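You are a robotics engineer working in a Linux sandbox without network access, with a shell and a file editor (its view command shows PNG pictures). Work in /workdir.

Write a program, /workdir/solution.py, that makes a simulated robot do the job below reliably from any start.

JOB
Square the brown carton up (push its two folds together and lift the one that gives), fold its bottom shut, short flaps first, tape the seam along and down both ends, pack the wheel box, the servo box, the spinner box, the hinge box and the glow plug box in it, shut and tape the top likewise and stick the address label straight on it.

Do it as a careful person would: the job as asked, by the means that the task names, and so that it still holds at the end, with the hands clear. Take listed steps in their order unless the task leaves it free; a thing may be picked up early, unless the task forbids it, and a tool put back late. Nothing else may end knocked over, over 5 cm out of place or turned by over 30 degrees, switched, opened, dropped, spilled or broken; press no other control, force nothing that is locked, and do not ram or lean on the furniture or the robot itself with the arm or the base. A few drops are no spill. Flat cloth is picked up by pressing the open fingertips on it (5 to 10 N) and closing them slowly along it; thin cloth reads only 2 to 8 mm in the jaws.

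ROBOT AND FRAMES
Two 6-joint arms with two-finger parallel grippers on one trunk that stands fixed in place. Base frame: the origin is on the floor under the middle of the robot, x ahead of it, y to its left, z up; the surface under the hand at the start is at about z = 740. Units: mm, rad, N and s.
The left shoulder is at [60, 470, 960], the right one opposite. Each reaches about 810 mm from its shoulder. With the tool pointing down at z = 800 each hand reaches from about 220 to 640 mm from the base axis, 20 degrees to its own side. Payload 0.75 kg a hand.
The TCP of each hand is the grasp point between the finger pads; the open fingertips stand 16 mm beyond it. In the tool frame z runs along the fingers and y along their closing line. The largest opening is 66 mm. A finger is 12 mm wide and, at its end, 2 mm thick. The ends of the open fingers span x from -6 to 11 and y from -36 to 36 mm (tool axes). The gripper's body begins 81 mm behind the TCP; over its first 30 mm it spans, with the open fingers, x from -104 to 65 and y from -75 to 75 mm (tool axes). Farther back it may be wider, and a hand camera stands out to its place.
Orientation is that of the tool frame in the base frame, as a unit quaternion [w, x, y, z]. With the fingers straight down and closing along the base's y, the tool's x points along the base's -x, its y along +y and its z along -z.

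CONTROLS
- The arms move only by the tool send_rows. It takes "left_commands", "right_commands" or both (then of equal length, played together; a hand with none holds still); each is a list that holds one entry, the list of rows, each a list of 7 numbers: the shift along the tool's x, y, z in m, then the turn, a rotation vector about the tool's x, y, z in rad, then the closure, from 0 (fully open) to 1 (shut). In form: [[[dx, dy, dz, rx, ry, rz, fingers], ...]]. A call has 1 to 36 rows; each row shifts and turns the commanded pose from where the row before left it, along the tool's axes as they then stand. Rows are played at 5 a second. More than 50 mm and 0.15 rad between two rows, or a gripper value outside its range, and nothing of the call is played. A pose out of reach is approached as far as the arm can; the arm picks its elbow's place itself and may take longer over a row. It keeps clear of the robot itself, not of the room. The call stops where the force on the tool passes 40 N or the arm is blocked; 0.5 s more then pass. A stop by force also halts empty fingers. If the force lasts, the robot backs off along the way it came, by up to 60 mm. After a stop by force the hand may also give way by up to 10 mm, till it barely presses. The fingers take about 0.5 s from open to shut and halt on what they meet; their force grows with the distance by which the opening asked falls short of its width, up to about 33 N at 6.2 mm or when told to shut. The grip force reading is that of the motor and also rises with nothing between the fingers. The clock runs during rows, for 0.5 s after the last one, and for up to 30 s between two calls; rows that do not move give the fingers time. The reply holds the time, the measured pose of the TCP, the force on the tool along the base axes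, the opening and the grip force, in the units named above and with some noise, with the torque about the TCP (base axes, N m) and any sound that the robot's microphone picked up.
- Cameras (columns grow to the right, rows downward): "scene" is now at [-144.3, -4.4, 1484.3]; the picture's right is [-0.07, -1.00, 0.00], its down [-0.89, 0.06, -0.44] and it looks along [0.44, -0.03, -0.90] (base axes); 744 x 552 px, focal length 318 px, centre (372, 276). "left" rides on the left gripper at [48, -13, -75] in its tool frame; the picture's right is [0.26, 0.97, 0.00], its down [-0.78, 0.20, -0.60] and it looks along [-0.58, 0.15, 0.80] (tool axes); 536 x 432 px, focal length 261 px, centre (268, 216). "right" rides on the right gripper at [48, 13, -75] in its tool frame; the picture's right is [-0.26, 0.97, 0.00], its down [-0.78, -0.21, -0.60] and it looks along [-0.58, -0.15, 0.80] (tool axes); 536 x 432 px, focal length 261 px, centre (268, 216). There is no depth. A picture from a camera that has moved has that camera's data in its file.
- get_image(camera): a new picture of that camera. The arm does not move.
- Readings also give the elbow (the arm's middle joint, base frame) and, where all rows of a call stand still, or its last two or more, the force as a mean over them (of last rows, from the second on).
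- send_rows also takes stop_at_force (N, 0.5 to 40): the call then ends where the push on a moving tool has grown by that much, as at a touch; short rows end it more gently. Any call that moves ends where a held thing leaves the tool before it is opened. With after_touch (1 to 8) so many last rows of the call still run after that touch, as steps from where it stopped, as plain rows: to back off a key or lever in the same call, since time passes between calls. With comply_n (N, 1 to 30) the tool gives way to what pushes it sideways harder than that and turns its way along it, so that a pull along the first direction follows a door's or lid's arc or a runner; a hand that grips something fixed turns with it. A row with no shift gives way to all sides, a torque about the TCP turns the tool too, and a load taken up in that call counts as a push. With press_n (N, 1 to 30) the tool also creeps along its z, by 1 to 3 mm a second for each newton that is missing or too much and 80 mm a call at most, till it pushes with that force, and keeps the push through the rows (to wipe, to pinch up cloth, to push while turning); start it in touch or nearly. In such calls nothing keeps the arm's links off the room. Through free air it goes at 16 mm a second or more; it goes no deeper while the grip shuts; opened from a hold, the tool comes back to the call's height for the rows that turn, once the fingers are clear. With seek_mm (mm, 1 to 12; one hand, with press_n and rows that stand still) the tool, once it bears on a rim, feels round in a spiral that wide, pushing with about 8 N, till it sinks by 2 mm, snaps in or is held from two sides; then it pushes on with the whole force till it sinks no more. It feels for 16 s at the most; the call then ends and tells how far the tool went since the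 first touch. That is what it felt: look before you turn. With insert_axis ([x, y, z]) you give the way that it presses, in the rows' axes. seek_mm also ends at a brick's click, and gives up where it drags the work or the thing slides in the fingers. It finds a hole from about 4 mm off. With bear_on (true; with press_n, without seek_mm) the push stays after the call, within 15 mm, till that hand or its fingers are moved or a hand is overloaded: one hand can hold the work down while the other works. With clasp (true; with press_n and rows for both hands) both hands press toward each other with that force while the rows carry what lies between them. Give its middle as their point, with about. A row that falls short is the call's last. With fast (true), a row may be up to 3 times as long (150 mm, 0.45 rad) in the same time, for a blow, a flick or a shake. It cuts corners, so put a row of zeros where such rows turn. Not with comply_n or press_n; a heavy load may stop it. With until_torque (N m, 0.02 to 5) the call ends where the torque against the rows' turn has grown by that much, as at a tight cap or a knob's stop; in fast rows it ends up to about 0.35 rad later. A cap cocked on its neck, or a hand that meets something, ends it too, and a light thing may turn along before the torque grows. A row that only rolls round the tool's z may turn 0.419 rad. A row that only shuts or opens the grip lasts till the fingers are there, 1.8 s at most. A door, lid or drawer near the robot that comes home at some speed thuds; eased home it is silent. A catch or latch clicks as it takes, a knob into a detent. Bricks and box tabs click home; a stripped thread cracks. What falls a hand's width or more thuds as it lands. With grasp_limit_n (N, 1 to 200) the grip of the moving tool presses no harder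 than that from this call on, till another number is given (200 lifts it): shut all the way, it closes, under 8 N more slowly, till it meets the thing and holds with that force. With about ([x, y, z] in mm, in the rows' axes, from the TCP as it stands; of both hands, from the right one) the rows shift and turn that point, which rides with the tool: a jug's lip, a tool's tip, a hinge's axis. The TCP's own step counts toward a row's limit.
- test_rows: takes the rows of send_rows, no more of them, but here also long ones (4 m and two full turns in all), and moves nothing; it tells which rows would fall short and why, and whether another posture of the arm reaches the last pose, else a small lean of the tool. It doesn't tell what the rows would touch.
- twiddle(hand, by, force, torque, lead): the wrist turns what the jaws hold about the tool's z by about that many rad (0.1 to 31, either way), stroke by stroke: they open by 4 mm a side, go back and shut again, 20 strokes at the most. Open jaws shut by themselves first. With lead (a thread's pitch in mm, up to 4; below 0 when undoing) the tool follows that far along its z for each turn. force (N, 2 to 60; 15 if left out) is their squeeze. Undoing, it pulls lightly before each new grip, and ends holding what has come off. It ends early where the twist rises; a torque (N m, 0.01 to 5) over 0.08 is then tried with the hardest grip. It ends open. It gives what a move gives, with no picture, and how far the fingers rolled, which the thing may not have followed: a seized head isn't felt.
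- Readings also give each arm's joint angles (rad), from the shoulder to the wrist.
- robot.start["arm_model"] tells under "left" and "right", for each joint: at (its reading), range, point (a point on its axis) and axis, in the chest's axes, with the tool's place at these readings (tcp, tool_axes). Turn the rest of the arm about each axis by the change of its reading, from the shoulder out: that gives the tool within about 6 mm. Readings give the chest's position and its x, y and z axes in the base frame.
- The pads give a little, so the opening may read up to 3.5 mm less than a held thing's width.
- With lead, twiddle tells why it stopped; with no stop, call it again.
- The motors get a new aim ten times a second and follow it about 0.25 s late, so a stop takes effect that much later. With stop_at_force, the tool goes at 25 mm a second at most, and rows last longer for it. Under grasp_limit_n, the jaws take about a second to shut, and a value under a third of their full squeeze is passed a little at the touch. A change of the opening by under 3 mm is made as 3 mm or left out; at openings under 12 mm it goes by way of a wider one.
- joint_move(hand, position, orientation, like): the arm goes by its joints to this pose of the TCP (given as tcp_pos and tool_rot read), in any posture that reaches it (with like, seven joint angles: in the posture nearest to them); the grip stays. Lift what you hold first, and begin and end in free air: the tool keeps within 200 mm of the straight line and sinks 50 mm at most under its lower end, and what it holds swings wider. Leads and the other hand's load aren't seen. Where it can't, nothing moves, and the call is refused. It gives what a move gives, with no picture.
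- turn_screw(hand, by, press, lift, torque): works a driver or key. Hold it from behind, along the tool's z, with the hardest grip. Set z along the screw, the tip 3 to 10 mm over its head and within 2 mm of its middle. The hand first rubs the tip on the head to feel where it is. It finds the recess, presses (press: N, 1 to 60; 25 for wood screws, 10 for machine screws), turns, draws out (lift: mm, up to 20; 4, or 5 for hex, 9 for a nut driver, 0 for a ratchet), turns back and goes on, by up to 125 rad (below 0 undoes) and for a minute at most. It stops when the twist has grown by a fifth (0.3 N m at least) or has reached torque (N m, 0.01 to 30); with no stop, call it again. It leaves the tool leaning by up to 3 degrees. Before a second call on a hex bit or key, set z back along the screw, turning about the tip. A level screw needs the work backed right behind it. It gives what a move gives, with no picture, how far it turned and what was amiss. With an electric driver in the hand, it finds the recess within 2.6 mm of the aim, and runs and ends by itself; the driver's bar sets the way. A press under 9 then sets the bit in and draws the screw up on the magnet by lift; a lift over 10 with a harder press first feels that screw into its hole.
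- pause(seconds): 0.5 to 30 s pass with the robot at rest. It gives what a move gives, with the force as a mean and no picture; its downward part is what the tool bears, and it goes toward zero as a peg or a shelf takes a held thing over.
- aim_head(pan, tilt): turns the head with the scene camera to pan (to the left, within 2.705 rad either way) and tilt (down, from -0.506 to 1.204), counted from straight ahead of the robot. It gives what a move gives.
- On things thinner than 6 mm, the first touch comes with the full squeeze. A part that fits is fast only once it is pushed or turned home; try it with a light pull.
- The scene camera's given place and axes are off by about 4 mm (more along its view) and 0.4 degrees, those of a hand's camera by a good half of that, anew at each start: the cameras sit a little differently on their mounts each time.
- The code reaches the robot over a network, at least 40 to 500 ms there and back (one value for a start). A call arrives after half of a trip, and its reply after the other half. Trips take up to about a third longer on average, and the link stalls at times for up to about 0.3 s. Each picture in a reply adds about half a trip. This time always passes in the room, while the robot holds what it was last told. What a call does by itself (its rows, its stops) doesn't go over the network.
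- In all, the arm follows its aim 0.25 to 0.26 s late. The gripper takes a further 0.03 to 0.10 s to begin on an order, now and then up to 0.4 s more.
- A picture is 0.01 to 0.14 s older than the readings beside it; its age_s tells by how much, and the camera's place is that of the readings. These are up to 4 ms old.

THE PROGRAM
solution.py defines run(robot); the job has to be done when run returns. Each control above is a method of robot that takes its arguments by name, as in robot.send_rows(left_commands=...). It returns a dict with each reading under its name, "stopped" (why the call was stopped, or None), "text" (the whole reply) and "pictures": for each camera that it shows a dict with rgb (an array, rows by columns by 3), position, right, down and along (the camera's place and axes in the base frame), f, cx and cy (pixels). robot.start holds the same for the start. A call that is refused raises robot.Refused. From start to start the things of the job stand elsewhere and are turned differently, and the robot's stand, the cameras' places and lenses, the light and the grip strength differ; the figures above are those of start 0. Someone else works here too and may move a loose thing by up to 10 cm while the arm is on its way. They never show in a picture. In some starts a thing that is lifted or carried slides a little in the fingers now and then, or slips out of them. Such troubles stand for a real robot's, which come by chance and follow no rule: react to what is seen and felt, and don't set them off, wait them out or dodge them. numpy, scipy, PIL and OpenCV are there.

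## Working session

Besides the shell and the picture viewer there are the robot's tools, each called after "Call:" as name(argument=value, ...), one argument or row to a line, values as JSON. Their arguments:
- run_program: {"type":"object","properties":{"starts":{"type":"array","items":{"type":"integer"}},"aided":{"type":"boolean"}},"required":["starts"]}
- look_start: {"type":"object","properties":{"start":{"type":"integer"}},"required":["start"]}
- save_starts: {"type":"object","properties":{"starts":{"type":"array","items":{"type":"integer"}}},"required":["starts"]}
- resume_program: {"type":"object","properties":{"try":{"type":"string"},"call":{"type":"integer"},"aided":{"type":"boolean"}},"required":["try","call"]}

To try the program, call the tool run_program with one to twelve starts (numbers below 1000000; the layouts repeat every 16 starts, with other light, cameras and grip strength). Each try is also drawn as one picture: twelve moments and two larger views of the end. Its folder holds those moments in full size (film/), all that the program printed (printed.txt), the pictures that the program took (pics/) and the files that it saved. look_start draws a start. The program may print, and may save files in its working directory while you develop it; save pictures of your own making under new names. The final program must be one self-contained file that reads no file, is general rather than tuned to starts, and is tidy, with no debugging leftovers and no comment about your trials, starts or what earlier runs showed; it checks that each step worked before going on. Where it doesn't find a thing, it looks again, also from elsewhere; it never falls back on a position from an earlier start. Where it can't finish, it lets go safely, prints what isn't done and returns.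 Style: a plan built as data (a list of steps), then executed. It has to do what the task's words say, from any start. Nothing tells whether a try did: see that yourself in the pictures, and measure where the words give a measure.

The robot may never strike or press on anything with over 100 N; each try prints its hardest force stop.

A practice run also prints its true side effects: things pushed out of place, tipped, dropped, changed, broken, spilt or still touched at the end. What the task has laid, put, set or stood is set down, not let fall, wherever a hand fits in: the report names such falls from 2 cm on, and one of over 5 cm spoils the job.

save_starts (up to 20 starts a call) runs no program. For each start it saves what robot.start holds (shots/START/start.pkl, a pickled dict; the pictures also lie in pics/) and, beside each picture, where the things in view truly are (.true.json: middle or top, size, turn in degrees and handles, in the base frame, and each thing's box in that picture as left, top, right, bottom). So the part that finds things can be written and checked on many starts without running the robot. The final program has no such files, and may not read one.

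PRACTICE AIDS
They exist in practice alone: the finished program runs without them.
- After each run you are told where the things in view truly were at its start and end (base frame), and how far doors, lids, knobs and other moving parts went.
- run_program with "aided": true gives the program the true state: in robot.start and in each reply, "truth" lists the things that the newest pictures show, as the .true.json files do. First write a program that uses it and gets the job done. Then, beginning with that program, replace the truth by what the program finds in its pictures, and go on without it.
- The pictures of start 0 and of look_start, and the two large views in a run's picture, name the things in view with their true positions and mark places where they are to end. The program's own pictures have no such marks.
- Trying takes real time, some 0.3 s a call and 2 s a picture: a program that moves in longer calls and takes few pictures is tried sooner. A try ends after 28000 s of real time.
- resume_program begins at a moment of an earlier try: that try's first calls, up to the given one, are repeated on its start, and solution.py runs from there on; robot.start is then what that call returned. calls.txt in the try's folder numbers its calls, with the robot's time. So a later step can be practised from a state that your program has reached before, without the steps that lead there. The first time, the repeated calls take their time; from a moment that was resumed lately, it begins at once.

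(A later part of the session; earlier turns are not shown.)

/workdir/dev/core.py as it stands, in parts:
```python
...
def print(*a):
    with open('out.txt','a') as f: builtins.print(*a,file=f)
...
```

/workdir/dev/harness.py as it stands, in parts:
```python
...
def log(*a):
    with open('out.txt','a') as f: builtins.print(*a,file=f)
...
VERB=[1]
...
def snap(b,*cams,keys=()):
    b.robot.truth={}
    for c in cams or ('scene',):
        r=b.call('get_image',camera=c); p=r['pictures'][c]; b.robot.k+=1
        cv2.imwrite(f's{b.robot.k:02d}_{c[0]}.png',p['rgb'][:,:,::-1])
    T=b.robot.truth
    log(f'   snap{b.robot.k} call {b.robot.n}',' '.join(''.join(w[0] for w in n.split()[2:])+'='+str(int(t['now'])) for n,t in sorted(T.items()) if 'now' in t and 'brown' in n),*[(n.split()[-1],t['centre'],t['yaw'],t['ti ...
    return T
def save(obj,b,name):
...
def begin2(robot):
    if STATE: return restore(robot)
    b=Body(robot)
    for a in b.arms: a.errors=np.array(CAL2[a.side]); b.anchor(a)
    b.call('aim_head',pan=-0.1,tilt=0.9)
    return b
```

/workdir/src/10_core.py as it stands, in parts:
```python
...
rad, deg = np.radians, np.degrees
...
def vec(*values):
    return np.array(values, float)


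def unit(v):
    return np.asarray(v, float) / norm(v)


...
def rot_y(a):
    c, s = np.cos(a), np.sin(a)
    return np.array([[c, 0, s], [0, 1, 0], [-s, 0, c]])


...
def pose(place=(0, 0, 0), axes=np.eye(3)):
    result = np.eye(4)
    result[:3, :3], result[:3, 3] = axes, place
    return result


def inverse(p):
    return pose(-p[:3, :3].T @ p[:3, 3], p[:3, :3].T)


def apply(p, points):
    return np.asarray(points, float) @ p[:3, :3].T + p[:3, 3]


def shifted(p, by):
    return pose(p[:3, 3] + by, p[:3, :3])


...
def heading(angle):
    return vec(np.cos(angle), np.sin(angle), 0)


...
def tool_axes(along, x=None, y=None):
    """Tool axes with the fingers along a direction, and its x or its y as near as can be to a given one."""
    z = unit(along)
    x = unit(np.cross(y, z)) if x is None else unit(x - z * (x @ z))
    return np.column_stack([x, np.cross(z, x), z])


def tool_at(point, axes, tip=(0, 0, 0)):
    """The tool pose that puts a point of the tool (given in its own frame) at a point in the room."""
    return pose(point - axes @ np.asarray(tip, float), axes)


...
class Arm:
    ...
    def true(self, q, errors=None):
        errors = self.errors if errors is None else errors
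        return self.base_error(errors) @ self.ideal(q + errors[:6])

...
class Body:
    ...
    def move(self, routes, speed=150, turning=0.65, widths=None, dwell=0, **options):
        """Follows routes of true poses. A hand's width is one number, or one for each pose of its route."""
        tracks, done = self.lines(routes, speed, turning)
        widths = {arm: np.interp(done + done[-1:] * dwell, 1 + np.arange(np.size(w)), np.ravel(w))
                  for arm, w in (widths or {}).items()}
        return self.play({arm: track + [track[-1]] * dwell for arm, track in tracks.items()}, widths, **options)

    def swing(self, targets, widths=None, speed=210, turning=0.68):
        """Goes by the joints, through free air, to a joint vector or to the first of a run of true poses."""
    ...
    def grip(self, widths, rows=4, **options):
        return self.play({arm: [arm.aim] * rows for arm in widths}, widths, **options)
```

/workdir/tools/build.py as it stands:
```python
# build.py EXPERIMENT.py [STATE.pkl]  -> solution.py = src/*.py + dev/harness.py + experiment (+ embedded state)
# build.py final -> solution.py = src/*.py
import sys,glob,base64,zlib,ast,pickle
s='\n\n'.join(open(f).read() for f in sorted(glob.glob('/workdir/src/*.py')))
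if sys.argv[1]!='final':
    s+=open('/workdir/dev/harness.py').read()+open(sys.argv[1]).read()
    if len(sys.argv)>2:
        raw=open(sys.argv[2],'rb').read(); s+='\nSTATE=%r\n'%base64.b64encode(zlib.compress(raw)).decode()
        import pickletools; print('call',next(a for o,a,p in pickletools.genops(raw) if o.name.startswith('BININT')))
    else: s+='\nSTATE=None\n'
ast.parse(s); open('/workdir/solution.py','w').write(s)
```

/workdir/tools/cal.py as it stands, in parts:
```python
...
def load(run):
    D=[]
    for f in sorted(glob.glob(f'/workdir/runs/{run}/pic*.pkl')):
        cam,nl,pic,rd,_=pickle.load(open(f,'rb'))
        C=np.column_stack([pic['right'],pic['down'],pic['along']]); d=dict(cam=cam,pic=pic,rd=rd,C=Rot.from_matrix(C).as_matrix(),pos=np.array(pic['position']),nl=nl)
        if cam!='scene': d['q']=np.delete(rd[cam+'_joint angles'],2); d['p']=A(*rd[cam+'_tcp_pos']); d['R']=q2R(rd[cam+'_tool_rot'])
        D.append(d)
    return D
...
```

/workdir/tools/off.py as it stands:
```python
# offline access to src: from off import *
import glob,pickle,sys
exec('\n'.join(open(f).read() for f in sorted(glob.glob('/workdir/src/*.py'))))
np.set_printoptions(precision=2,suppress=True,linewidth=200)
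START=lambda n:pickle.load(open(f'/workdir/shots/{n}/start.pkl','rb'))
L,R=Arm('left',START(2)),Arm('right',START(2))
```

Call:
run_program(
  starts=[2],
  aided=true,
)

```text
start 2: the program ran to its end; ended at 54 s after 35 calls; force stops 0; side effects: none; picture: runs/030_start2/film.png
truly, at the start (base frame, mm): brown carton middle [420.0, -10.0, 742.0], turned -90.0 degrees; wheel box middle [407.0, 209.0, 753.0], turned 68.0 degrees; brown carton inside top [375.0, -10.0, 818.0], turned -90.0 degrees; servo box middle [318.0, 365.0, 755.0], turned -176.0 degrees; spinner box middle [278.0, 212.0, 760.0], turned 89.0 degrees; hinge box middle [498.0, 342.0, 750.0], turned -34.0 degrees; glow plug box middle [283.0, 283.0, 751.0], turned 179.0 degrees; address label middle [555.0, -375.0, 815.0], turned -90.0 degrees; brown carton front bottom flap middle [331.0, -10.0, 742.0], turned to 0.0 degrees (shut 90.0, open 0.0); brown carton left bottom flap middle [335.0, 25.0, 748.0], turned to 0.0 degrees (shut 90.0, open 0.0); brown carton back bottom flap middle [331.0, -160.0, 751.0], turned to 0.0 degrees (shut 90.0, open 0.0); brown carton left wall middle [420.0, 25.0, 748.0], turned to 2.0 degrees (shut 90.0, open 0.0); brown carton back wall middle [420.0, -160.0, 751.0], turned to 178.0 degrees (shut 90.0, open 0.0); brown carton left top flap middle [505.0, 25.0, 748.0], turned to 0.0 degrees (shut 90.0, open 0.0); brown carton front top flap middle [509.0, -10.0, 742.0], turned to 0.0 degrees (shut 90.0, open 0.0); brown carton back top flap middle [509.0, -160.0, 751.0], turned to 0.0 degrees (shut 90.0, open 0.0)
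truly, at the end (base frame, mm): brown carton middle [403.0, 0.0, 742.0], turned -93.0 degrees; wheel box middle [407.0, 209.0, 753.0], turned 68.0 degrees; brown carton inside top [358.0, 3.0, 818.0], turned -93.0 degrees; servo box middle [318.0, 365.0, 755.0], turned -176.0 degrees; spinner box middle [278.0, 212.0, 760.0], turned 89.0 degrees; hinge box middle [498.0, 342.0, 750.0], turned -34.0 degrees; glow plug box middle [283.0, 283.0, 751.0], turned 179.0 degrees; address label middle [555.0, -375.0, 815.0], turned -90.0 degrees; brown carton left bottom flap middle [320.0, 48.0, 777.0], turned to -0.4 degrees (shut 90.0, open 0.0); brown carton back top flap middle [484.0, -140.0, 810.0], turned to -1.0 degrees (shut 90.0, open 0.0); brown carton left wall middle [405.0, 43.0, 777.0], turned to 25.0 degrees (shut 90.0, open 0.0); brown carton front bottom flap middle [314.0, 5.0, 742.0], turned to 1.1 degrees (shut 90.0, open 0.0); brown carton back wall middle [396.0, -135.0, 809.0], turned to 155.0 degrees (shut 90.0, open 0.0); brown carton back bottom flap middle [307.0, -131.0, 809.0], turned to 0.0 degrees (shut 90.0, open 0.0); label feeder middle [581.0, -375.0, 777.0], turned -90.0 degrees; brown carton right bottom flap middle [309.0, -174.0, 774.0], turned to 0.3 degrees (shut 90.0, open 0.0)
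truly, parts that move: brown carton front bottom flap turns from 90 (shut) to 0 (open) degrees: 0 at the start, 0 to 1.6 on the way, 1.1 at the end; brown carton left bottom flap turns from 90 (shut) to 0 (open) degrees: 0 at the start, -0.4 to 0 on the way, -0.4 at the end; brown carton back bottom flap turns from 90 (shut) to 0 (open) degrees: 0 at the start, 0 to 0 on the way, 0 at the end; brown carton left wall turns from 90 (shut) to 0 (open) degrees: 2 at the start, 2 to 89.9 on the way, 25 at the end; brown carton back wall turns from 90 (shut) to 0 (open) degrees: 178 at the start, 90.1 to 178 on the way, 155 at the end; brown carton left top flap turns from 90 (shut) to 0 (open) degrees: 0 at the start, 0 to 0 on the way, 0 at the end; brown carton front top flap turns from 90 (shut) to 0 (open) degrees: 0 at the start, 0 to 0.3 on the way, 0.3 at the end; brown carton back top flap turns from 90 (shut) to 0 (open) degrees: 0 at the start, -1.2 to 0 on the way, -1 at the end
```

```bash
cd /workdir && tools/show 200,130,560,400 4 1.1 | cut -c1-190
```

```text
 4 9s l goal [412. 119. 816.] err [ 3. -2.8 0.9] 0.3 F [0.2 0.2 1.6] w 0.0 g 25.8 
 4 9s r goal [ 412. -291. 814.] err [ 4.7 -0. 2.8] 0.4 F [0.9 0.5 1.6] w 0.0 g 25.4 
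 5 12s l goal [412. 119. 752.] err [ 0. -1.8 1.9] 0.6 F [-5.7 3.8 4.4] w 0.0 g 25.1 
 5 12s r goal [ 412. -291. 750.] err [ 0.9 -1. 3.4] 0.4 F [-10.8 -5.1 13.5] w 0.0 g 25.4 
touch [ -0. 230.2 737.9] [ 1. -163. 739.4] [-5.7 3.8 4.4] [-10.8 -5.1 13.5]
 6 13s l goal [412. 117. 758.] err [ 0.9 -0.9 -0.4] 0.5 F [ 1.7 -2. -4.4] w 0.0 g 25.5 
 6 13s r goal [ 412. -289. 767.] err [-0.1 -0.1 -0.6] 0.4 F [ 5.1 0.4 -4.9] w 0.0 g 26.1 
 7 14s l goal [412. 115. 753.] err [ 0.7 -0.7 0.8] 0.5 F [-3.6 3. 2.5] w 0.0 g 26.0 
 7 14s r goal [ 412. -287. 762.] err [1.4 0.7 1. ] 0.5 F [-4.5 -2.2 3.2] w 0.0 g 25.7 
 8 16s l goal [412. 89. 753.] err [12.2 17.7 0.9] 1.5 F [-12.5 29.4 17.4] w 0.0 g 26.5 
 8 16s r goal [ 412. -261. 762.] err [ 9.4 -21.5 -0.9] 2.2 F [ -7.6 -25.1 9.3] w 0.0 g 26.2 
 9 18s l goal [412. 91. 753.] err [12.2 15.8 1. ] 1.2 F [ 3. 15.3 2.9] w 0.0 g 26.4 
 9 18s r goal [ 412. -257. 799.] err [ 9.1 -19.9 -0.5] 2.7 F [ 6.1 -18.6 -2. ] w 0.0 g 26.0 
 10 21s l goal [412. 37. 755.] err [ 2.8 4.8 -2.8] 0.5 F [0.1 4.5 1.3] w 0.0 g 25.7 
 10 21s r goal [ 412. -198. 904.] err [ 3.5 -7.1 3.7] 1.0 F [-6.9 -9.5 3.3] w 0.0 g 26.1 
 snap1 call 11 bbf=0 btf=0 bw=90 fbf=0 lbf=0 ltf=0 lw=89 rbf=0 ('carton', [421.0, -81.0, 743.0], -89.0, 1)
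 12 25s l goal [412. 49. 755.] err [-0.8 -0.9 -1.5] 0.5 F [ 5.8 -5.2 -4.3] w 0.0 g 25.5 
 12 25s r goal [ 412. -337. 839.] err [ 0.7 -1. 0.3] 0.2 F [0.8 0.4 3.3] w 0.0 g 26.2 
 13 26s l goal [412. 69. 825.] err [ 0.6 1.7 -2.5] 0.5 F [ 5.7 -5.5 -3.8] w 0.0 g 25.6 
 13 26s r goal [ 412. -357. 859.] err [ 0.8 -0.2 1.3] 0.5 F [-0.8 1. -3.5] w 0.0 g 25.9 
 snap2 call 14 bbf=0 btf=0 bw=146 fbf=0 lbf=0 ltf=0 lw=33 rbf=0 ('carton', [419.0, -81.0, 742.0], -90.0, 0)
 front [419.0, -81.0, 742.0] -90.0 0 
 left wall [419.0, -32.0, 787.0] None None 33.6
 left bottom flap [334.0, -33.0, 787.0] None None 0.0
 left top flap [504.0, -32.0, 787.0] None None 0.0
 right bottom flap [334.0, -255.0, 784.0] None None -0.0
 back wall [419.0, -206.0, 829.0] None None 146.4
 back bottom flap [330.0, -206.0, 829.0] None None 0.0
 back top flap [508.0, -206.0, 829.0] None None 0.0
 front bottom flap [330.0, -81.0, 742.0] None None 0.2
== saved open at call 14 t 26.1
 15 28s r goal [ 416. -313. 824.] err [1.6 0.4 0.7] 0.8 F [-4.2 0.5 3.5] w 50.1 g 0.0 
 16 30s r goal [ 417. -287. 817.] err [ 1.3 -0.6 1.4] 0.3 F [-5.1 -0.8 3.7] w 36.1 g 0.2 
 snap3 call 17 bbf=0 btf=0 bw=146 fbf=0 lbf=0 ltf=0 lw=33 rbf=0 ('carton', [419.0, -81.0, 742.0], -90.0, 0)
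 18 33s r goal [ 417. -309. 787.] err [0.7 3.9 9.7] 0.8 F [-10.2 2.9 22.2] w 36.1 g 0.3 
 18 33s l goal [417. 43. 844.] err [-0.4 -1.2 -1.3] 0.7 F [ 1.3 -1.8 2.3] w 49.6 g 0.1 
 snap4 call 19 bbf=0 btf=-1 bw=160 ftf=0 lbf=0 ltf=0 lw=19 rbf=0 ('carton', [411.0, -76.0, 754.0], -86.0, 7)
 20 36s l goal [416. -13. 824.] err [-1.2 -0.7 -1.9] 0.4 F [-4.9 5.1 3.8] w 35.6 g 0.1 
 snap7 call 23 bbf=0 btf=-1 bw=160 fbf=1 ftf=0 lbf=0 ltf=0 lw=19 rbf=0 rtf=2 rw=19 ('carton', [411.0, -76.0, 754.0], -86.0, 7)
 24 40s l goal [416. -33. 895.] err [-1.6 0.2 -2.2] 0.5 F [-5.2 4.6 4.9] w 55.7 g 0.1 
 24 40s r goal [ 416. -288. 889.] err [-1.5 -0.2 -0.6] 0.3 F [ 3. -0.3 -4.3] w 56.6 g 0.1 
 snap8 call 25 bbf=0 bw=143 lbf=0 ltf=0 lw=36 rbf=0 rtf=1 rw=36 ('carton', [410.0, -73.0, 756.0], -87.0, 7)
 26 44s l goal [382. 17. 917.] err [ 0.3 0.6 -2.5] 0.3 F [-0.3 0.2 -5. ] w 55.7 g 0.0 
 26 44s r goal [ 415. -218. 917.] err [-0.2 0.1 -0.2] 0.5 F [-6.7 -1. 0.4] w 56.3 g 0.0 
 snap9 call 27 bbf=0 btf=-1 bw=155 lbf=0 ltf=0 lw=25 rbf=0 rtf=1 rw=25 ('carton', [403.0, 0.0, 742.0], -93.0, 0)
 28 47s l goal [382. 17. 878.] err [0.8 0.5 0.1] 0.0 F [ 1.4 -1.8 3.1] w 55.7 g 0.1 
 28 47s r goal [ 415. -218. 878.] err [-2.4 0.9 -1.5] 0.2 F [-0.4 0.3 2.2] w 56.3 g 0.1 
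 snap10 call 29 bbf=0 btf=-1 bw=155 lbf=0 ltf=0 lw=25 rbf=0 rtf=1 rw=25 ('carton', [403.0, 0.0, 742.0], -93.0, 0)
 30 50s l goal [386. -18. 881.] err [-0.7 0.6 -1.1] 0.4 F [-3.2 5.4 1.4] w 65.8 g 0.1 
 30 50s r goal [ 407. -187. 881.] err [-0.2 0.7 -1. ] 0.6 F [-7. -3.4 1.9] w 66.1 g 0.0 
 snap11 call 31 bbf=0 btf=-1 bw=155 fbf=1 lbf=0 lw=25 rbf=0 rtf=1 rw=25 ('carton', [403.0, 0.0, 742.0], -93.0, 0)
 32 52s l goal [336. 1. 881.] err [-0. -1. -1.4] 0.3 F [ 0.2 -0.1 -0.9] w 65.8 g 0.1 
 32 52s r goal [ 454. -213. 881.] err [-0.6 1. -1. ] 0.5 F [-7.4 -0.6 2.5] w 66.1 g 0.0 
 snap12 call 33 bbf=0 btf=-1 bw=155 fbf=1 lbf=0 lw=25 rbf=0 rtf=1 rw=25
 34 54s l goal [298. 40. 927.] err [ 0.4 -0.5 0.6] 0.2 F [ 2.8 -5. -3.9] w 65.8 g 0.0 
 34 54s r goal [ 474. -263. 927.] err [ 0.4 -1.8 -1.2] 0.8 F [-0.9 0.4 -4. ] w 66.1 g 0.1 
 snap13 call 35 bbf=0 btf=-1 bw=155 fbf=1 lbf=0 lw=25 rtf=1 rw=25 ('carton', [403.0, 0.0, 742.0], -93.0, 0)
 front [403.0, 0.0, 742.0] -93.0 0 
 left bottom flap [320.0, 48.0, 777.0] None None -0.4
 back top flap [484.0, -140.0, 810.0] None None -1.0
 right top flap [478.0, -182.0, 774.0] None None 1.0
 left wall [405.0, 43.0, 777.0] None None 25.0
 front bottom flap [314.0, 5.0, 742.0] None None 1.1
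 back wall [396.0, -135.0, 809.0] None None 155.0
 right wall [393.0, -178.0, 774.0] None None 25.0
 back bottom flap [307.0, -131.0, 809.0] None None 0.0
== saved stand at call 35 t 53.8
```

View /workdir/v/a.png

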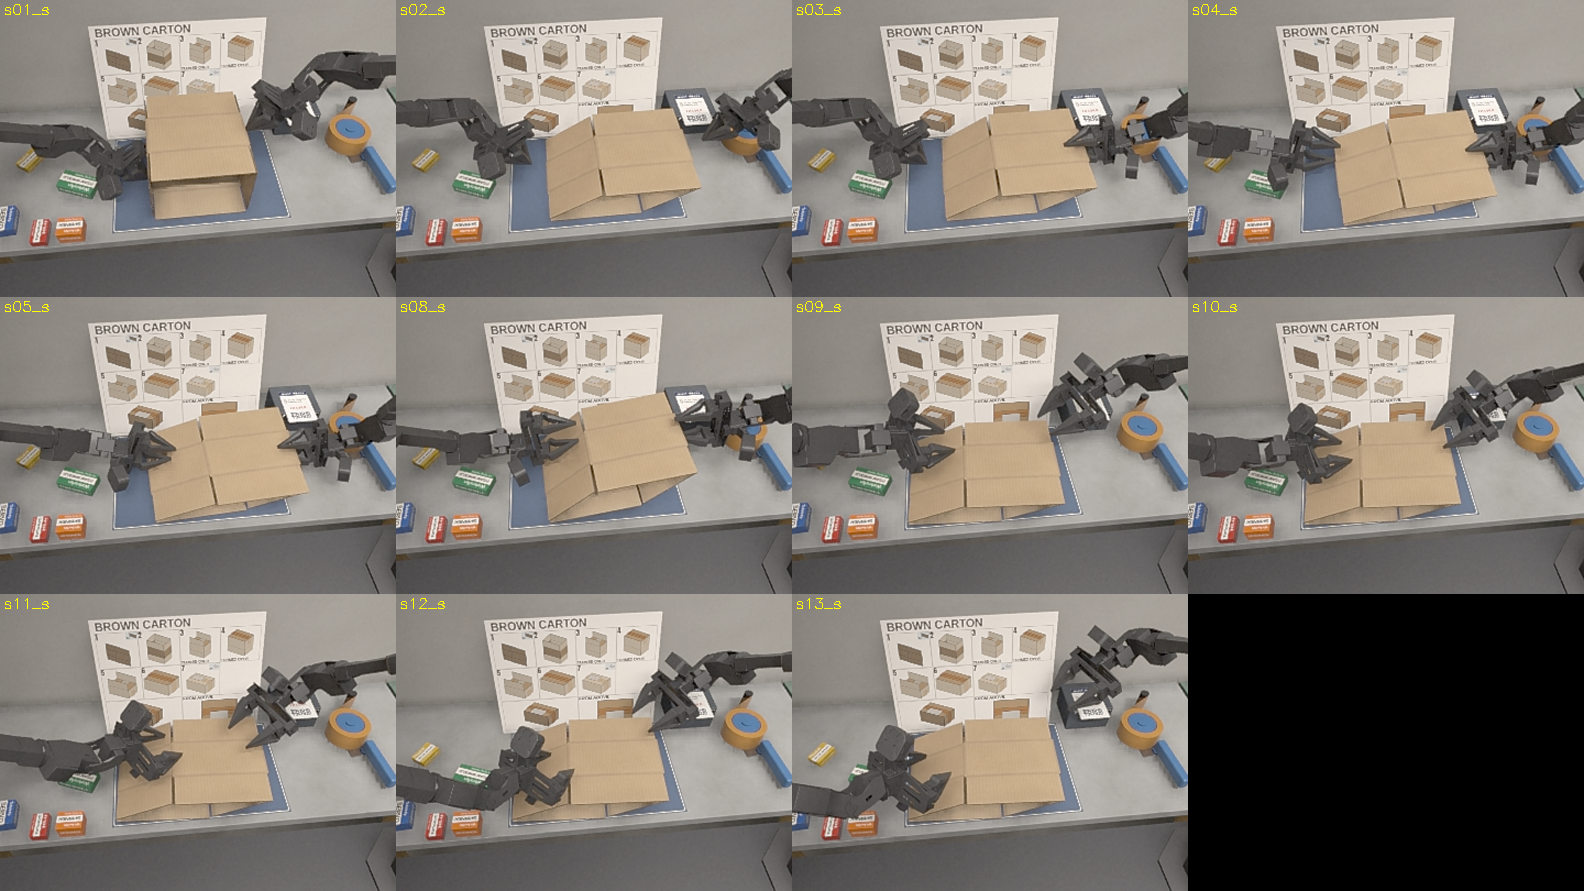

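```bash
cd /workdir
cat > dev/e13.py <<'E'
def parts(T):
    for n,t in T.items():
        if n.startswith('brown') and 'inside' not in n: log('      ',n[13:] or 'front',t['centre'],t.get('yaw'),t.get('tilt'),t.get('now',''))
def experiment(robot):
    b=begin2(robot); L,R=b.arms; VERB[0]=0
    F=pose((416,-120,0)); dz={L:0,R:0}
    def tip(arm,y,z,t): return F@tool_at(vec(0,y,z+dz[arm]),tool_axes((0,arm.sign*np.sin(rad(t)),-np.cos(rad(t))),x=X),(0,2*arm.sign,17))
    def now(arm): return apply(inverse(F)@arm.at,(0,2*arm.sign,17))-(0,0,dz[arm])
    b.swing({L:[tip(L,232,800,31)],R:[tip(R,-162,800,40)]},widths={L:0,R:0})
    b.move({L:tip(L,232,736,31),R:tip(R,-162,736,40)},speed=60,dwell=2); log('touch',now(L),now(R),L.force,R.force)
    if not globals().get('DRY'): dz={L:now(L)[2]-742,R:now(R)[2]-742.5}
    b.move({L:tip(L,230,747,31),R:tip(R,-160,756,40)},speed=60)
    def both(a,press,sh):
        C=vec(-sh,743.5)+150*vec(-np.cos(rad(a)),np.sin(rad(a))); d=unit(vec(220-sh,743.5)-C)
        return tip(L,220-sh-press,np.interp(a,(20,40),(741.5,745)),np.interp(a,(60,90),(31,45))),tip(R,*(C+press*d+(0,2*(a<20))),np.interp(a,(45,90),(40,55)))
    def go(steps,**k):
        p=[both(*s) for s in steps]; b.move({L:[a for a,_ in p],R:[c for _,c in p]},**k)
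    go([(2,-8,0)],speed=40,dwell=1); go([(2,18,0)],speed=25); go([(17,16,0)],speed=40)
    go([(25,10,0),(35,5,10),(45,3,25),(60,2,50),(75,2,70),(90,2,70)],speed=80); snap(b)
    save(b,b,'sq'); VERB[0]=1
    def bent(rho,h1,h2,out=0,sh=70):
        r=rad(rho)
        return tip(L,-sh+220*np.cos(r)+1.5+out,743.5+220*np.sin(r)+h1,np.interp(rho,(0,20),(45,60))),tip(R,-sh-1.5-out,893.5-h2,60)
    def bend(steps,**k):
        p=[bent(*s) for s in steps]; b.move({L:[a for a,_ in p],R:[c for _,c in p]},**k)
    bend([(0,12,15)],speed=30); snap(b)
    bend([(10,12,15),(20,12,15)],speed=50); snap(b)
    bend([(30,12,15),(40,12,15)],speed=60); snap(b)
    bend([(30,12,15),(20,12,15),(10,12,15),(0,12,15)],speed=80); snap(b)
    bend([(0,20,10,25)],speed=60); parts(snap(b))
    save(b,b,'tube')
E
python3 tools/build.py dev/e13.py && python3 tools/dry.py | tail -8
python3 - <<'E'
import json,glob
for n in range(16):
    T={}
    for f in glob.glob(f'/workdir/shots/{n}/pics/*.true.json'):
        d=json.load(open(f))
        for t in (d if isinstance(d,list) else d.get('things',[])): T[t['name']]=t
    if n==0: print(list(T)[:30]); print(T['brown carton']); 
E
cat tools/geo.py
```

```text
  17s 13 l[416.  39. 758.] r[ 416. -201.  904.] {'lbench': 22.68}
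save sq
  19s 3 l[416.  42. 769.] r[ 416. -205.  889.] {'lbench': 26.18}
  21s 8 l[416.  32. 841.] r[ 416. -205.  889.] {'lbench': 38.74}
  23s 8 l[416.  -6. 907.] r[ 416. -205.  889.] 
  26s 12 l[416.  42. 769.] r[ 416. -205.  889.] {'lbench': 33.18}
  28s 3 l[416.  67. 777.] r[ 416. -230.  894.] {'lbench': 35.84}
save tube
['brown carton', 'wheel box', 'brown carton inside', 'servo box', 'spinner box', 'hinge box', 'glow plug box', 'address label', 'brown carton left wall', 'brown carton left top flap', 'brown carton front top flap', 'carton leaflet', 'brown carton left bottom flap', 'brown carton front bottom flap', 'brown carton back wall', 'brown carton back top flap']
{'name': 'brown carton', 'centre': [302.0, -146.0, 742.0], 'size': [220.0, 101.0, 4.0], 'yaw': -88.0, 'tilt': 0, 'foot_top_z': [740.0, 743.0], 'box': [38, 0, 170, 63]}
# rough point-cloud model for offline clearance studies
from off import *
from scipy.spatial import cKDTree
def grid(x,y,z,s=14):
    a=[np.linspace(p,q,max(2,int(abs(q-p)/s)+1)) for p,q in (x,y,z)]
    return np.stack(np.meshgrid(*a),-1).reshape(-1,3)
def hand_pts(w=0,skip=0):
    P=[grid((-30,35),(-75,75),(-81,-111)),grid((-109,-55),(-25,25),(-84,-140)),grid((30,65),(-25,25),(-70,-100)),grid((-35,35),(-30,30),(-111,-225))]
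    for d in np.arange(skip,99,8):
        for s in(1,-1):
            P.append(grid((-6-.25*d,11+.2*d),(s*w/2,s*(w/2+2+min(.44*d,32))),(17-d,17-d)))
    return np.vstack(P)
def gun_pts():
    a=np.linspace(0,2*PI,24); P=[grid((-60,60),(-11,11),(-16,16))]
    for w in(-25,0,25):
        P.append(np.c_[126+53*np.cos(a),27+53*np.sin(a),0*a+w]); P.append(np.c_[236+11*np.cos(a),-34+11*np.sin(a),0*a+w])
        P.append(np.linspace((178,22,w),(228,-42,w),6))
    P+= [np.linspace((50,-12,-29),(243,-40,-29),14),np.linspace((50,35,-29),(150,35,-29),8),np.linspace((150,35,-29),(245,-28,-29),8)]
    return np.vstack(P)
def links(arm,q):
    e,w,_=arm.chain(q); return np.vstack([np.linspace(arm.shoulder,e,14),np.linspace(e,w,14)])
def room(P,mat):
    d={'bench':P[:,2].min()-740}
    d['plat']=np.maximum(P[:,0]-178,P[:,2]-833).min()
    d['leaf']=np.max([(mat[0]+145+.45*(P[:,2]-740)-P[:,0])*.91,abs(P[:,1]-mat[1]-20)-210,P[:,2]-1030],0).min()
    d['feed']=np.max([abs(P[:,0]-mat[0]-150)-78,abs(P[:,1]-mat[1]+290)-60,P[:,2]-816],0).min()
    return d
def dist(A,B): return cKDTree(A).query(B)[0].min()
MATS=[(365,-185),(415,-85),(465,-35),(415,-135),(365,-135),(465,-185),(415,-35),(365,-35),(515,-135),(515,-85),(515,15),(465,15)]
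```

Call:
run_program(
  starts=[2],
  aided=true,
)

```text
start 2: the program ran to its end; ended at 35 s after 21 calls; force stops 1, the hardest at 40 N; side effects: sc carton right is still touched; picture: runs/031_start2/film.png
truly, at the start (base frame, mm): brown carton middle [420.0, -10.0, 742.0], turned -90.0 degrees; wheel box middle [407.0, 209.0, 753.0], turned 68.0 degrees; brown carton inside top [375.0, -10.0, 818.0], turned -90.0 degrees; servo box middle [318.0, 365.0, 755.0], turned -176.0 degrees; spinner box middle [278.0, 212.0, 760.0], turned 89.0 degrees; hinge box middle [498.0, 342.0, 750.0], turned -34.0 degrees; glow plug box middle [283.0, 283.0, 751.0], turned 179.0 degrees; address label middle [555.0, -375.0, 815.0], turned -90.0 degrees; brown carton front bottom flap middle [331.0, -10.0, 742.0], turned to 0.0 degrees (shut 90.0, open 0.0); brown carton left bottom flap middle [335.0, 25.0, 748.0], turned to 0.0 degrees (shut 90.0, open 0.0); brown carton back bottom flap middle [331.0, -160.0, 751.0], turned to 0.0 degrees (shut 90.0, open 0.0); brown carton left wall middle [420.0, 25.0, 748.0], turned to 2.0 degrees (shut 90.0, open 0.0); brown carton back wall middle [420.0, -160.0, 751.0], turned to 178.0 degrees (shut 90.0, open 0.0); brown carton left top flap middle [505.0, 25.0, 748.0], turned to 0.0 degrees (shut 90.0, open 0.0); brown carton front top flap middle [509.0, -10.0, 742.0], turned to 0.0 degrees (shut 90.0, open 0.0); brown carton back top flap middle [509.0, -160.0, 751.0], turned to 0.0 degrees (shut 90.0, open 0.0)
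truly, at the end (base frame, mm): brown carton middle [423.0, -73.0, 742.0], turned -89.0 degrees; wheel box middle [407.0, 209.0, 753.0], turned 68.0 degrees; servo box middle [318.0, 365.0, 755.0], turned -176.0 degrees; spinner box middle [278.0, 212.0, 760.0], turned 89.0 degrees; hinge box middle [498.0, 342.0, 750.0], turned -34.0 degrees; glow plug box middle [283.0, 283.0, 751.0], turned 179.0 degrees; address label middle [555.0, -375.0, 815.0], turned -90.0 degrees; brown carton left wall middle [420.0, 23.0, 818.0], turned to 78.2 degrees (shut 90.0, open 0.0); brown carton right wall middle [426.0, -201.0, 817.0], turned to 78.2 degrees (shut 90.0, open 0.0); brown carton left top flap middle [505.0, 25.0, 818.0], turned to 0.0 degrees (shut 90.0, open 0.0); brown carton left bottom flap middle [335.0, 21.0, 817.0], turned to 0.0 degrees (shut 90.0, open 0.0); brown carton right bottom flap middle [341.0, -203.0, 817.0], turned to -0.0 degrees (shut 90.0, open 0.0); brown carton back wall middle [423.0, -104.0, 892.0], turned to 101.8 degrees (shut 90.0, open 0.0); brown carton right top flap middle [511.0, -198.0, 817.0], turned to -0.0 degrees (shut 90.0, open 0.0); brown carton back bottom flap middle [335.0, -106.0, 892.0], turned to 0.0 degrees (shut 90.0, open 0.0); brown carton back top flap middle [512.0, -102.0, 892.0], turned to 0.0 degrees (shut 90.0, open 0.0)
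truly, parts that move: brown carton front bottom flap turns from 90 (shut) to 0 (open) degrees: 0 at the start, 0 to 0.3 on the way, 0.3 at the end; brown carton left bottom flap turns from 90 (shut) to 0 (open) degrees: 0 at the start, 0 to 0 on the way, 0 at the end; brown carton back bottom flap turns from 90 (shut) to 0 (open) degrees: 0 at the start, 0 to 0 on the way, 0 at the end; brown carton left wall turns from 90 (shut) to 0 (open) degrees: 2 at the start, 2 to 130.4 on the way, 78.2 at the end; brown carton back wall turns from 90 (shut) to 0 (open) degrees: 178 at the start, 49.6 to 178 on the way, 101.8 at the end; brown carton left top flap turns from 90 (shut) to 0 (open) degrees: 0 at the start, 0 to 0 on the way, 0 at the end; brown carton front top flap turns from 90 (shut) to 0 (open) degrees: 0 at the start, 0 to 0.2 on the way, 0.2 at the end; brown carton back top flap turns from 90 (shut) to 0 (open) degrees: 0 at the start, 0 to 0 on the way, 0 at the end
```

```bash
cd /workdir && tools/show 200,130,560,400 3 1.1 | cut -c1-190 | head -32
```

```text
touch [ -0.2 230.3 737.8] [ 1.3 -162.8 739.4] [-4.4 3. 3.4] [-10.1 -5.3 13.8]
 TEXT 10 ['stopped in row 11 (left hand): the force on the tool passed its limit at 40 N (the readings are from after the stop); the commanded pose is now the measured one']
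 snap1 call 11 bbf=0 bw=112 fbf=0 ftf=0 lbf=0 ltf=0 lw=67 rbf=0 ('carton', [422.0, -69.0, 743.0], -89.0, 0)
== saved sq at call 11 t 20.5
 12 23s l goal [416. 42. 765.] err [7.9 7.4 3.1] 1.1 F [ 5. 2.4 -2.3] w 0.0 g 25.4 
 12 23s r goal [ 416. -205. 886.] err [ 8. -0.4 16.9] 2.4 F [-0.9 -3.3 14.6] w 0.0 g 25.4 
 snap2 call 13 bbf=0 bw=87 fbf=0 ftf=0 lbf=0 ltf=0 lw=92 rbf=0 ('carton', [426.0, -73.0, 751.0], -90.0, 5)
 14 26s l goal [416. 32. 837.] err [3.1 0.9 4.5] 1.0 F [ 6.6 -5.2 -5.7] w 0.0 g 25.1 
 14 26s r goal [ 416. -205. 886.] err [ 7.8 0.1 16.6] 2.4 F [-0.8 -2.5 13.3] w 0.0 g 25.7 
 snap3 call 15 bbf=0 btf=0 bw=67 lbf=0 ltf=0 lw=112 rbf=0 rw=112 ('carton', [425.0, -83.0, 788.0], -89.0, 25)
 16 29s l goal [416. -6. 903.] err [3.5 3.2 9.1] 1.1 F [ 1.6 1.8 -4.2] w 0.0 g 25.6 
 16 29s r goal [ 416. -205. 886.] err [ 7.5 0.1 15.9] 2.4 F [-0.1 -2.6 13. ] w 0.0 g 25.7 
 snap4 call 17 bbf=0 btf=0 bw=49 lbf=0 ltf=0 lw=130 rbf=0 rw=130 ('carton', [425.0, -102.0, 815.0], -89.0, 42)
 18 32s l goal [416. 42. 765.] err [9.8 4.7 9.9] 1.3 F [-5.9 10.9 3.1] w 0.0 g 25.6 
 18 32s r goal [ 416. -205. 886.] err [ 7.1 1.6 16.8] 2.5 F [-0.2 -0.9 15.4] w 0.0 g 26.1 
 snap5 call 19 bbf=0 bw=84 fbf=0 ftf=0 lbf=0 ltf=0 lw=95 rbf=0 ('carton', [425.0, -75.0, 755.0], -90.0, 7)
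 20 34s l goal [416. 67. 773.] err [ 3.2 -1.9 8.5] 0.9 F [ 6.3 -4.1 -4.6] w 0.0 g 25.2 
 20 34s r goal [ 416. -230. 891.] err [5.5 1.3 9.5] 1.4 F [ 5.9 1. -0.8] w 0.0 g 26.1 
 snap6 call 21 bbf=0 btf=0 bw=101 lbf=0 ltf=0 lw=78 rbf=0 rw=78 ('carton', [423.0, -73.0, 742.0], -89.0, 0)
 front [423.0, -73.0, 742.0] -89.0 0 
 left wall [420.0, 23.0, 818.0] None None 78.2
 right wall [426.0, -201.0, 817.0] None None 78.2
 left top flap [505.0, 25.0, 818.0] None None 0.0
 left bottom flap [335.0, 21.0, 817.0] None None 0.0
 right bottom flap [341.0, -203.0, 817.0] None None -0.0
 back wall [423.0, -104.0, 892.0] None None 101.8
 back bottom flap [335.0, -106.0, 892.0] None None 0.0
 back top flap [512.0, -102.0, 892.0] None None 0.0
== saved tube at call 21 t 34.2
```

View /workdir/v/a.png

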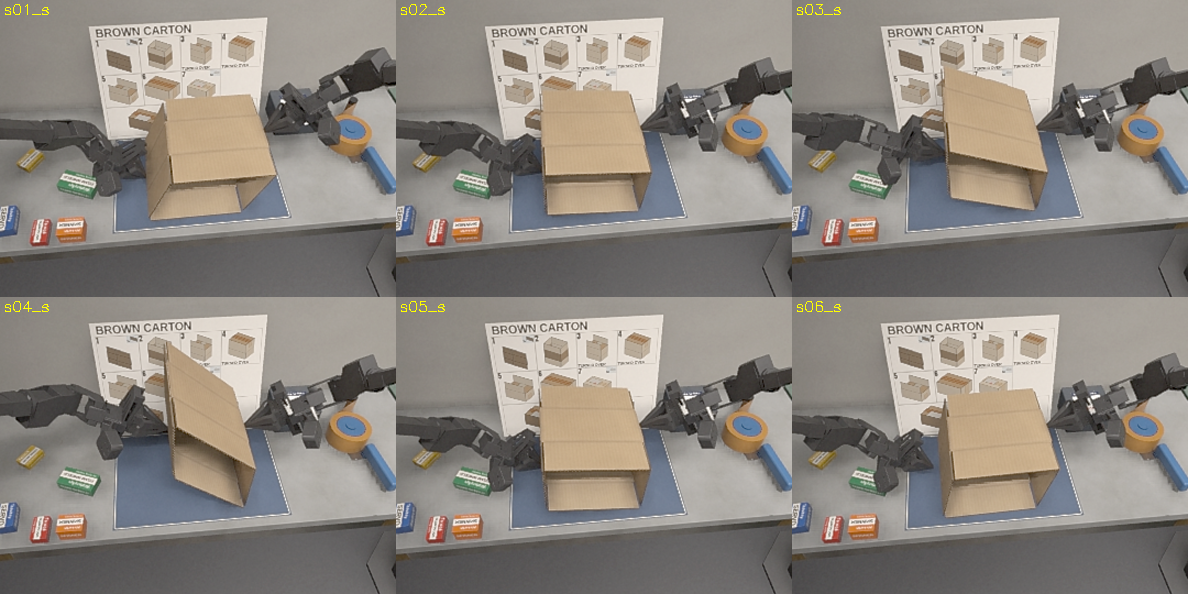

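```bash
cd /workdir
python3 - <<'E'
s=open('/workdir/dev/e13.py').read()
s=s.replace("np.interp(a,(20,40),(741.5,745)),np.interp(a,(60,90),(31,45))","np.interp(a,(17,30,45),(741.5,745,749)),np.interp(a,(60,90),(31,43))")
s=s[:s.index("    save(b,b,'sq')")]+'''    def bent(rho,h1,h2,out=0,sh=70):
        r=rad(rho)
        return tip(L,-sh+220*np.cos(r)+1.5+out,743.5+220*np.sin(r)+h1,np.interp(rho,(0,20),(45,60))),tip(R,-sh-1.5-out,894.5-h2,60)
    def bend(steps,**k):
        p=[bent(*s) for s in steps]; b.move({L:[a for a,_ in p],R:[c for _,c in p]},**k)
    bend([(0,14,0),(10,14,0),(20,14,0)],speed=50); snap(b)
    VERB[0]=1
    bend([(30,14,0),(40,14,0),(51,14,0)],speed=70); snap(b)
    bend([(40,14,0),(30,14,0),(20,14,0),(10,14,0),(2,10,0,3)],speed=90); snap(b)
    bend([(0,20,-6,20),(0,60,-30,50)],speed=80); T=snap(b); parts(T)
    save(b,b,'tube')
    c=vec(330,-85,893)
    if T: c=vec(*T['brown carton back bottom flap']['centre'])
    grasp=lambda t,az=20:tool_axes(rot_y(rad(t))@heading(rad(az)),y=rot_y(rad(t))@Z*FL)
    FL=1
    p=c+vec(-37.5+18,0,0)
    G=pose(p,grasp(12)); end=pose((400+77,-100,974),grasp(90))
    way=[pose(p+(-10,0,40),grasp(20)),pose(vec(p[0]+30,-100,1015),grasp(45)),shifted(end,25*Z)]
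    b.swing({R:[shifted(G,-55*G[:3,2]+20*Z),G]+way+[end]},widths={R:36})
    b.move({R:[shifted(G,-40*G[:3,2]),G]},speed=80); b.grip({R:0}); snap(b)
    b.move({R:way}); snap(b)
    b.move({R:end},speed=50); snap(b)
    b.grip({R:30}); b.move({R:shifted(end,-60*end[:3,2])}); parts(snap(b))
    save(b,b,'stand')
'''
open('/workdir/dev/e13.py','w').write(s)
E
python3 tools/build.py dev/e13.py && python3 tools/dry.py | tail -12;  sed -i 's/FL=1/FL=-1/' dev/e13.py; python3 tools/build.py dev/e13.py && python3 tools/dry.py | tail -8
```

```text
   8s 8 l[416. 119. 752.] r[ 416. -291.  750.] {'lbench': 26.27, 'rbench': 19.19, 'rfeed': 6.0}
touch [ -0. 232. 736.] [   0. -162.  736.] [0.  0.5 1.5] [0.  0.  0.1]
   9s 2 l[416. 117. 763.] r[ 416. -289.  770.] {'lbench': 31.77, 'rfeed': 6.0}
  10s 2 l[416. 115. 757.] r[ 416. -287.  765.] {'lbench': 31.77, 'rfeed': 6.0}
  12s 6 l[416.  89. 757.] r[ 416. -261.  765.] {'lbench': 31.77, 'rfeed': 6.0}
  14s 5 l[416.  91. 757.] r[ 416. -257.  802.] {'lbench': 31.77, 'rfeed': 6.0}
  17s 13 l[416.  38. 763.] r[ 416. -201.  904.] {'lbench': 29.7}
  20s 9 l[416.  32. 843.] r[ 416. -205.  905.] {'lbench': 35.18}
  22s 9 l[416. -36. 939.] r[ 416. -205.  905.] 
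  26s 13 l[416.  45. 774.] r[ 416. -208.  905.] {'lbench': 35.68}
  27s 6 l[416.  92. 817.] r[ 416. -255.  935.] {'lbench': 38.43}
save tube
  36s 38 r[ 260. -104.  924.] 
  38s 5 r[310. -85. 893.] {'rplat': 9.6}
  39s 4 r[310. -85. 893.] {'rplat': 10.28}
  42s 12 r[ 477. -100.  999.] 
  43s 3 r[ 477. -100.  974.] 
  45s 4 r[ 477. -100.  974.] 
  46s 2 r[ 477. -121. 1030.] 
save standTraceback (most recent call last):
  File "/workdir/tools/dry.py", line 30, in <module>
    G['experiment'](Rb())
    ~~~~~~~~~~~~~~~^^^^^^
  File "<string>", line 464, in experiment
  File "<string>", line 334, in swing
sol.Trouble: the right arm cannot follow a path from [ 260. -104.  924.]
```

```bash
cd /workdir && sed -i 's/FL=-1/FL=1/' dev/e13.py; python3 tools/build.py dev/e13.py
```

```text
(no output)
```

Call:
run_program(
  starts=[2],
  aided=true,
)

```text
start 2: the program ran to its end; ended at 33 s after 19 calls; force stops 0; side effects: none; picture: runs/032_start2/film.png
truly, at the start (base frame, mm): brown carton middle [420.0, -10.0, 742.0], turned -90.0 degrees; wheel box middle [407.0, 209.0, 753.0], turned 68.0 degrees; brown carton inside top [375.0, -10.0, 818.0], turned -90.0 degrees; servo box middle [318.0, 365.0, 755.0], turned -176.0 degrees; spinner box middle [278.0, 212.0, 760.0], turned 89.0 degrees; hinge box middle [498.0, 342.0, 750.0], turned -34.0 degrees; glow plug box middle [283.0, 283.0, 751.0], turned 179.0 degrees; address label middle [555.0, -375.0, 815.0], turned -90.0 degrees; brown carton front bottom flap middle [331.0, -10.0, 742.0], turned to 0.0 degrees (shut 90.0, open 0.0); brown carton left bottom flap middle [335.0, 25.0, 748.0], turned to 0.0 degrees (shut 90.0, open 0.0); brown carton back bottom flap middle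 [331.0, -160.0, 751.0], turned to 0.0 degrees (shut 90.0, open 0.0); brown carton left wall middle [420.0, 25.0, 748.0], turned to 2.0 degrees (shut 90.0, open 0.0); brown carton back wall middle [420.0, -160.0, 751.0], turned to 178.0 degrees (shut 90.0, open 0.0); brown carton left top flap middle [505.0, 25.0, 748.0], turned to 0.0 degrees (shut 90.0, open 0.0); brown carton front top flap middle [509.0, -10.0, 742.0], turned to 0.0 degrees (shut 90.0, open 0.0); brown carton back top flap middle [509.0, -160.0, 751.0], turned to 0.0 degrees (shut 90.0, open 0.0)
truly, at the end (base frame, mm): brown carton middle [422.0, -72.0, 742.0], turned -90.0 degrees; wheel box middle [407.0, 212.0, 753.0], turned 68.0 degrees; servo box middle [318.0, 365.0, 755.0], turned -176.0 degrees; spinner box middle [278.0, 212.0, 760.0], turned 89.0 degrees; hinge box middle [498.0, 342.0, 750.0], turned -34.0 degrees; glow plug box middle [283.0, 283.0, 751.0], turned 179.0 degrees; address label middle [555.0, -375.0, 815.0], turned -90.0 degrees; brown carton left wall middle [422.0, 26.0, 818.0], turned to 79.3 degrees (shut 90.0, open 0.0); brown carton left bottom flap middle [337.0, 26.0, 818.0], turned to 0.0 degrees (shut 90.0, open 0.0); brown carton left top flap middle [507.0, 26.0, 818.0], turned to 0.0 degrees (shut 90.0, open 0.0); brown carton right wall middle [422.0, -198.0, 817.0], turned to 79.3 degrees (shut 90.0, open 0.0); brown carton right bottom flap middle [337.0, -198.0, 817.0], turned to -0.0 degrees (shut 90.0, open 0.0); brown carton back wall middle [422.0, -100.0, 893.0], turned to 100.7 degrees (shut 90.0, open 0.0); brown carton back bottom flap middle [333.0, -100.0, 893.0], turned to 0.0 degrees (shut 90.0, open 0.0); brown carton back top flap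 middle [511.0, -100.0, 893.0], turned to 0.0 degrees (shut 90.0, open 0.0); brown carton front bottom flap middle [333.0, -72.0, 742.0], turned to 0.2 degrees (shut 90.0, open 0.0)
truly, parts that move: brown carton front bottom flap turns from 90 (shut) to 0 (open) degrees: 0 at the start, 0 to 0.2 on the way, 0.2 at the end; brown carton left bottom flap turns from 90 (shut) to 0 (open) degrees: 0 at the start, 0 to 0 on the way, 0 at the end; brown carton back bottom flap turns from 90 (shut) to 0 (open) degrees: 0 at the start, 0 to 0 on the way, 0 at the end; brown carton left wall turns from 90 (shut) to 0 (open) degrees: 2 at the start, 2 to 135 on the way, 79.3 at the end; brown carton back wall turns from 90 (shut) to 0 (open) degrees: 178 at the start, 45 to 178 on the way, 100.7 at the end; brown carton left top flap turns from 90 (shut) to 0 (open) degrees: 0 at the start, 0 to 0 on the way, 0 at the end; brown carton front top flap turns from 90 (shut) to 0 (open) degrees: 0 at the start, 0 to 0.2 on the way, 0.2 at the end; brown carton back top flap turns from 90 (shut) to 0 (open) degrees: 0 at the start, 0 to 0 on the way, 0 at the end
```

```bash
cd /workdir && tools/show 180,90,560,400 5 0.85 | cut -c1-170 | grep -v '^ [a-z]'
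```

```text
touch [ -0.1 230.1 737.9] [ 1.1 -163.2 739.4] [-5. 3.3 4.2] [-10.5 -6.2 14.6]
 14 27s l goal [416. -36. 935.] err [ 8.7 8.7 -3.8] 0.8 F [-5.1 13.4 2.4] w 0.0 g 25.1 
 14 27s r goal [ 416. -205. 902.] err [ 1.7 -6.6 -1.5] 0.7 F [ 1.2 -7.9 0.6] w 0.0 g 26.0 
 16 31s l goal [416. 45. 770.] err [ 2. 4.4 -1. ] 0.3 F [-5. 6.8 2.7] w 0.0 g 25.3 
 16 31s r goal [ 416. -208. 902.] err [-0.6 0.7 1. ] 0.3 F [6.9 1.7 0.8] w 0.0 g 25.1 
 18 33s l goal [416. 92. 813.] err [-0.1 0.1 -2.4] 0.2 F [ 5.4 -5.1 -4.8] w 0.0 g 25.4 
 18 33s r goal [ 416. -255. 932.] err [-1.7 1. -0.4] 0.4 F [ 3.4 1. -3.3] w 0.0 g 26.0 
== saved tube at call 19 t 32.9
Traceback (most recent call last):
 File "solution.py", line 418, in run
 File "solution.py", line 464, in experiment
 File "solution.py", line 334, in swing
sol.Trouble: the right arm cannot follow a path from [ 263. -119. 924.]
```

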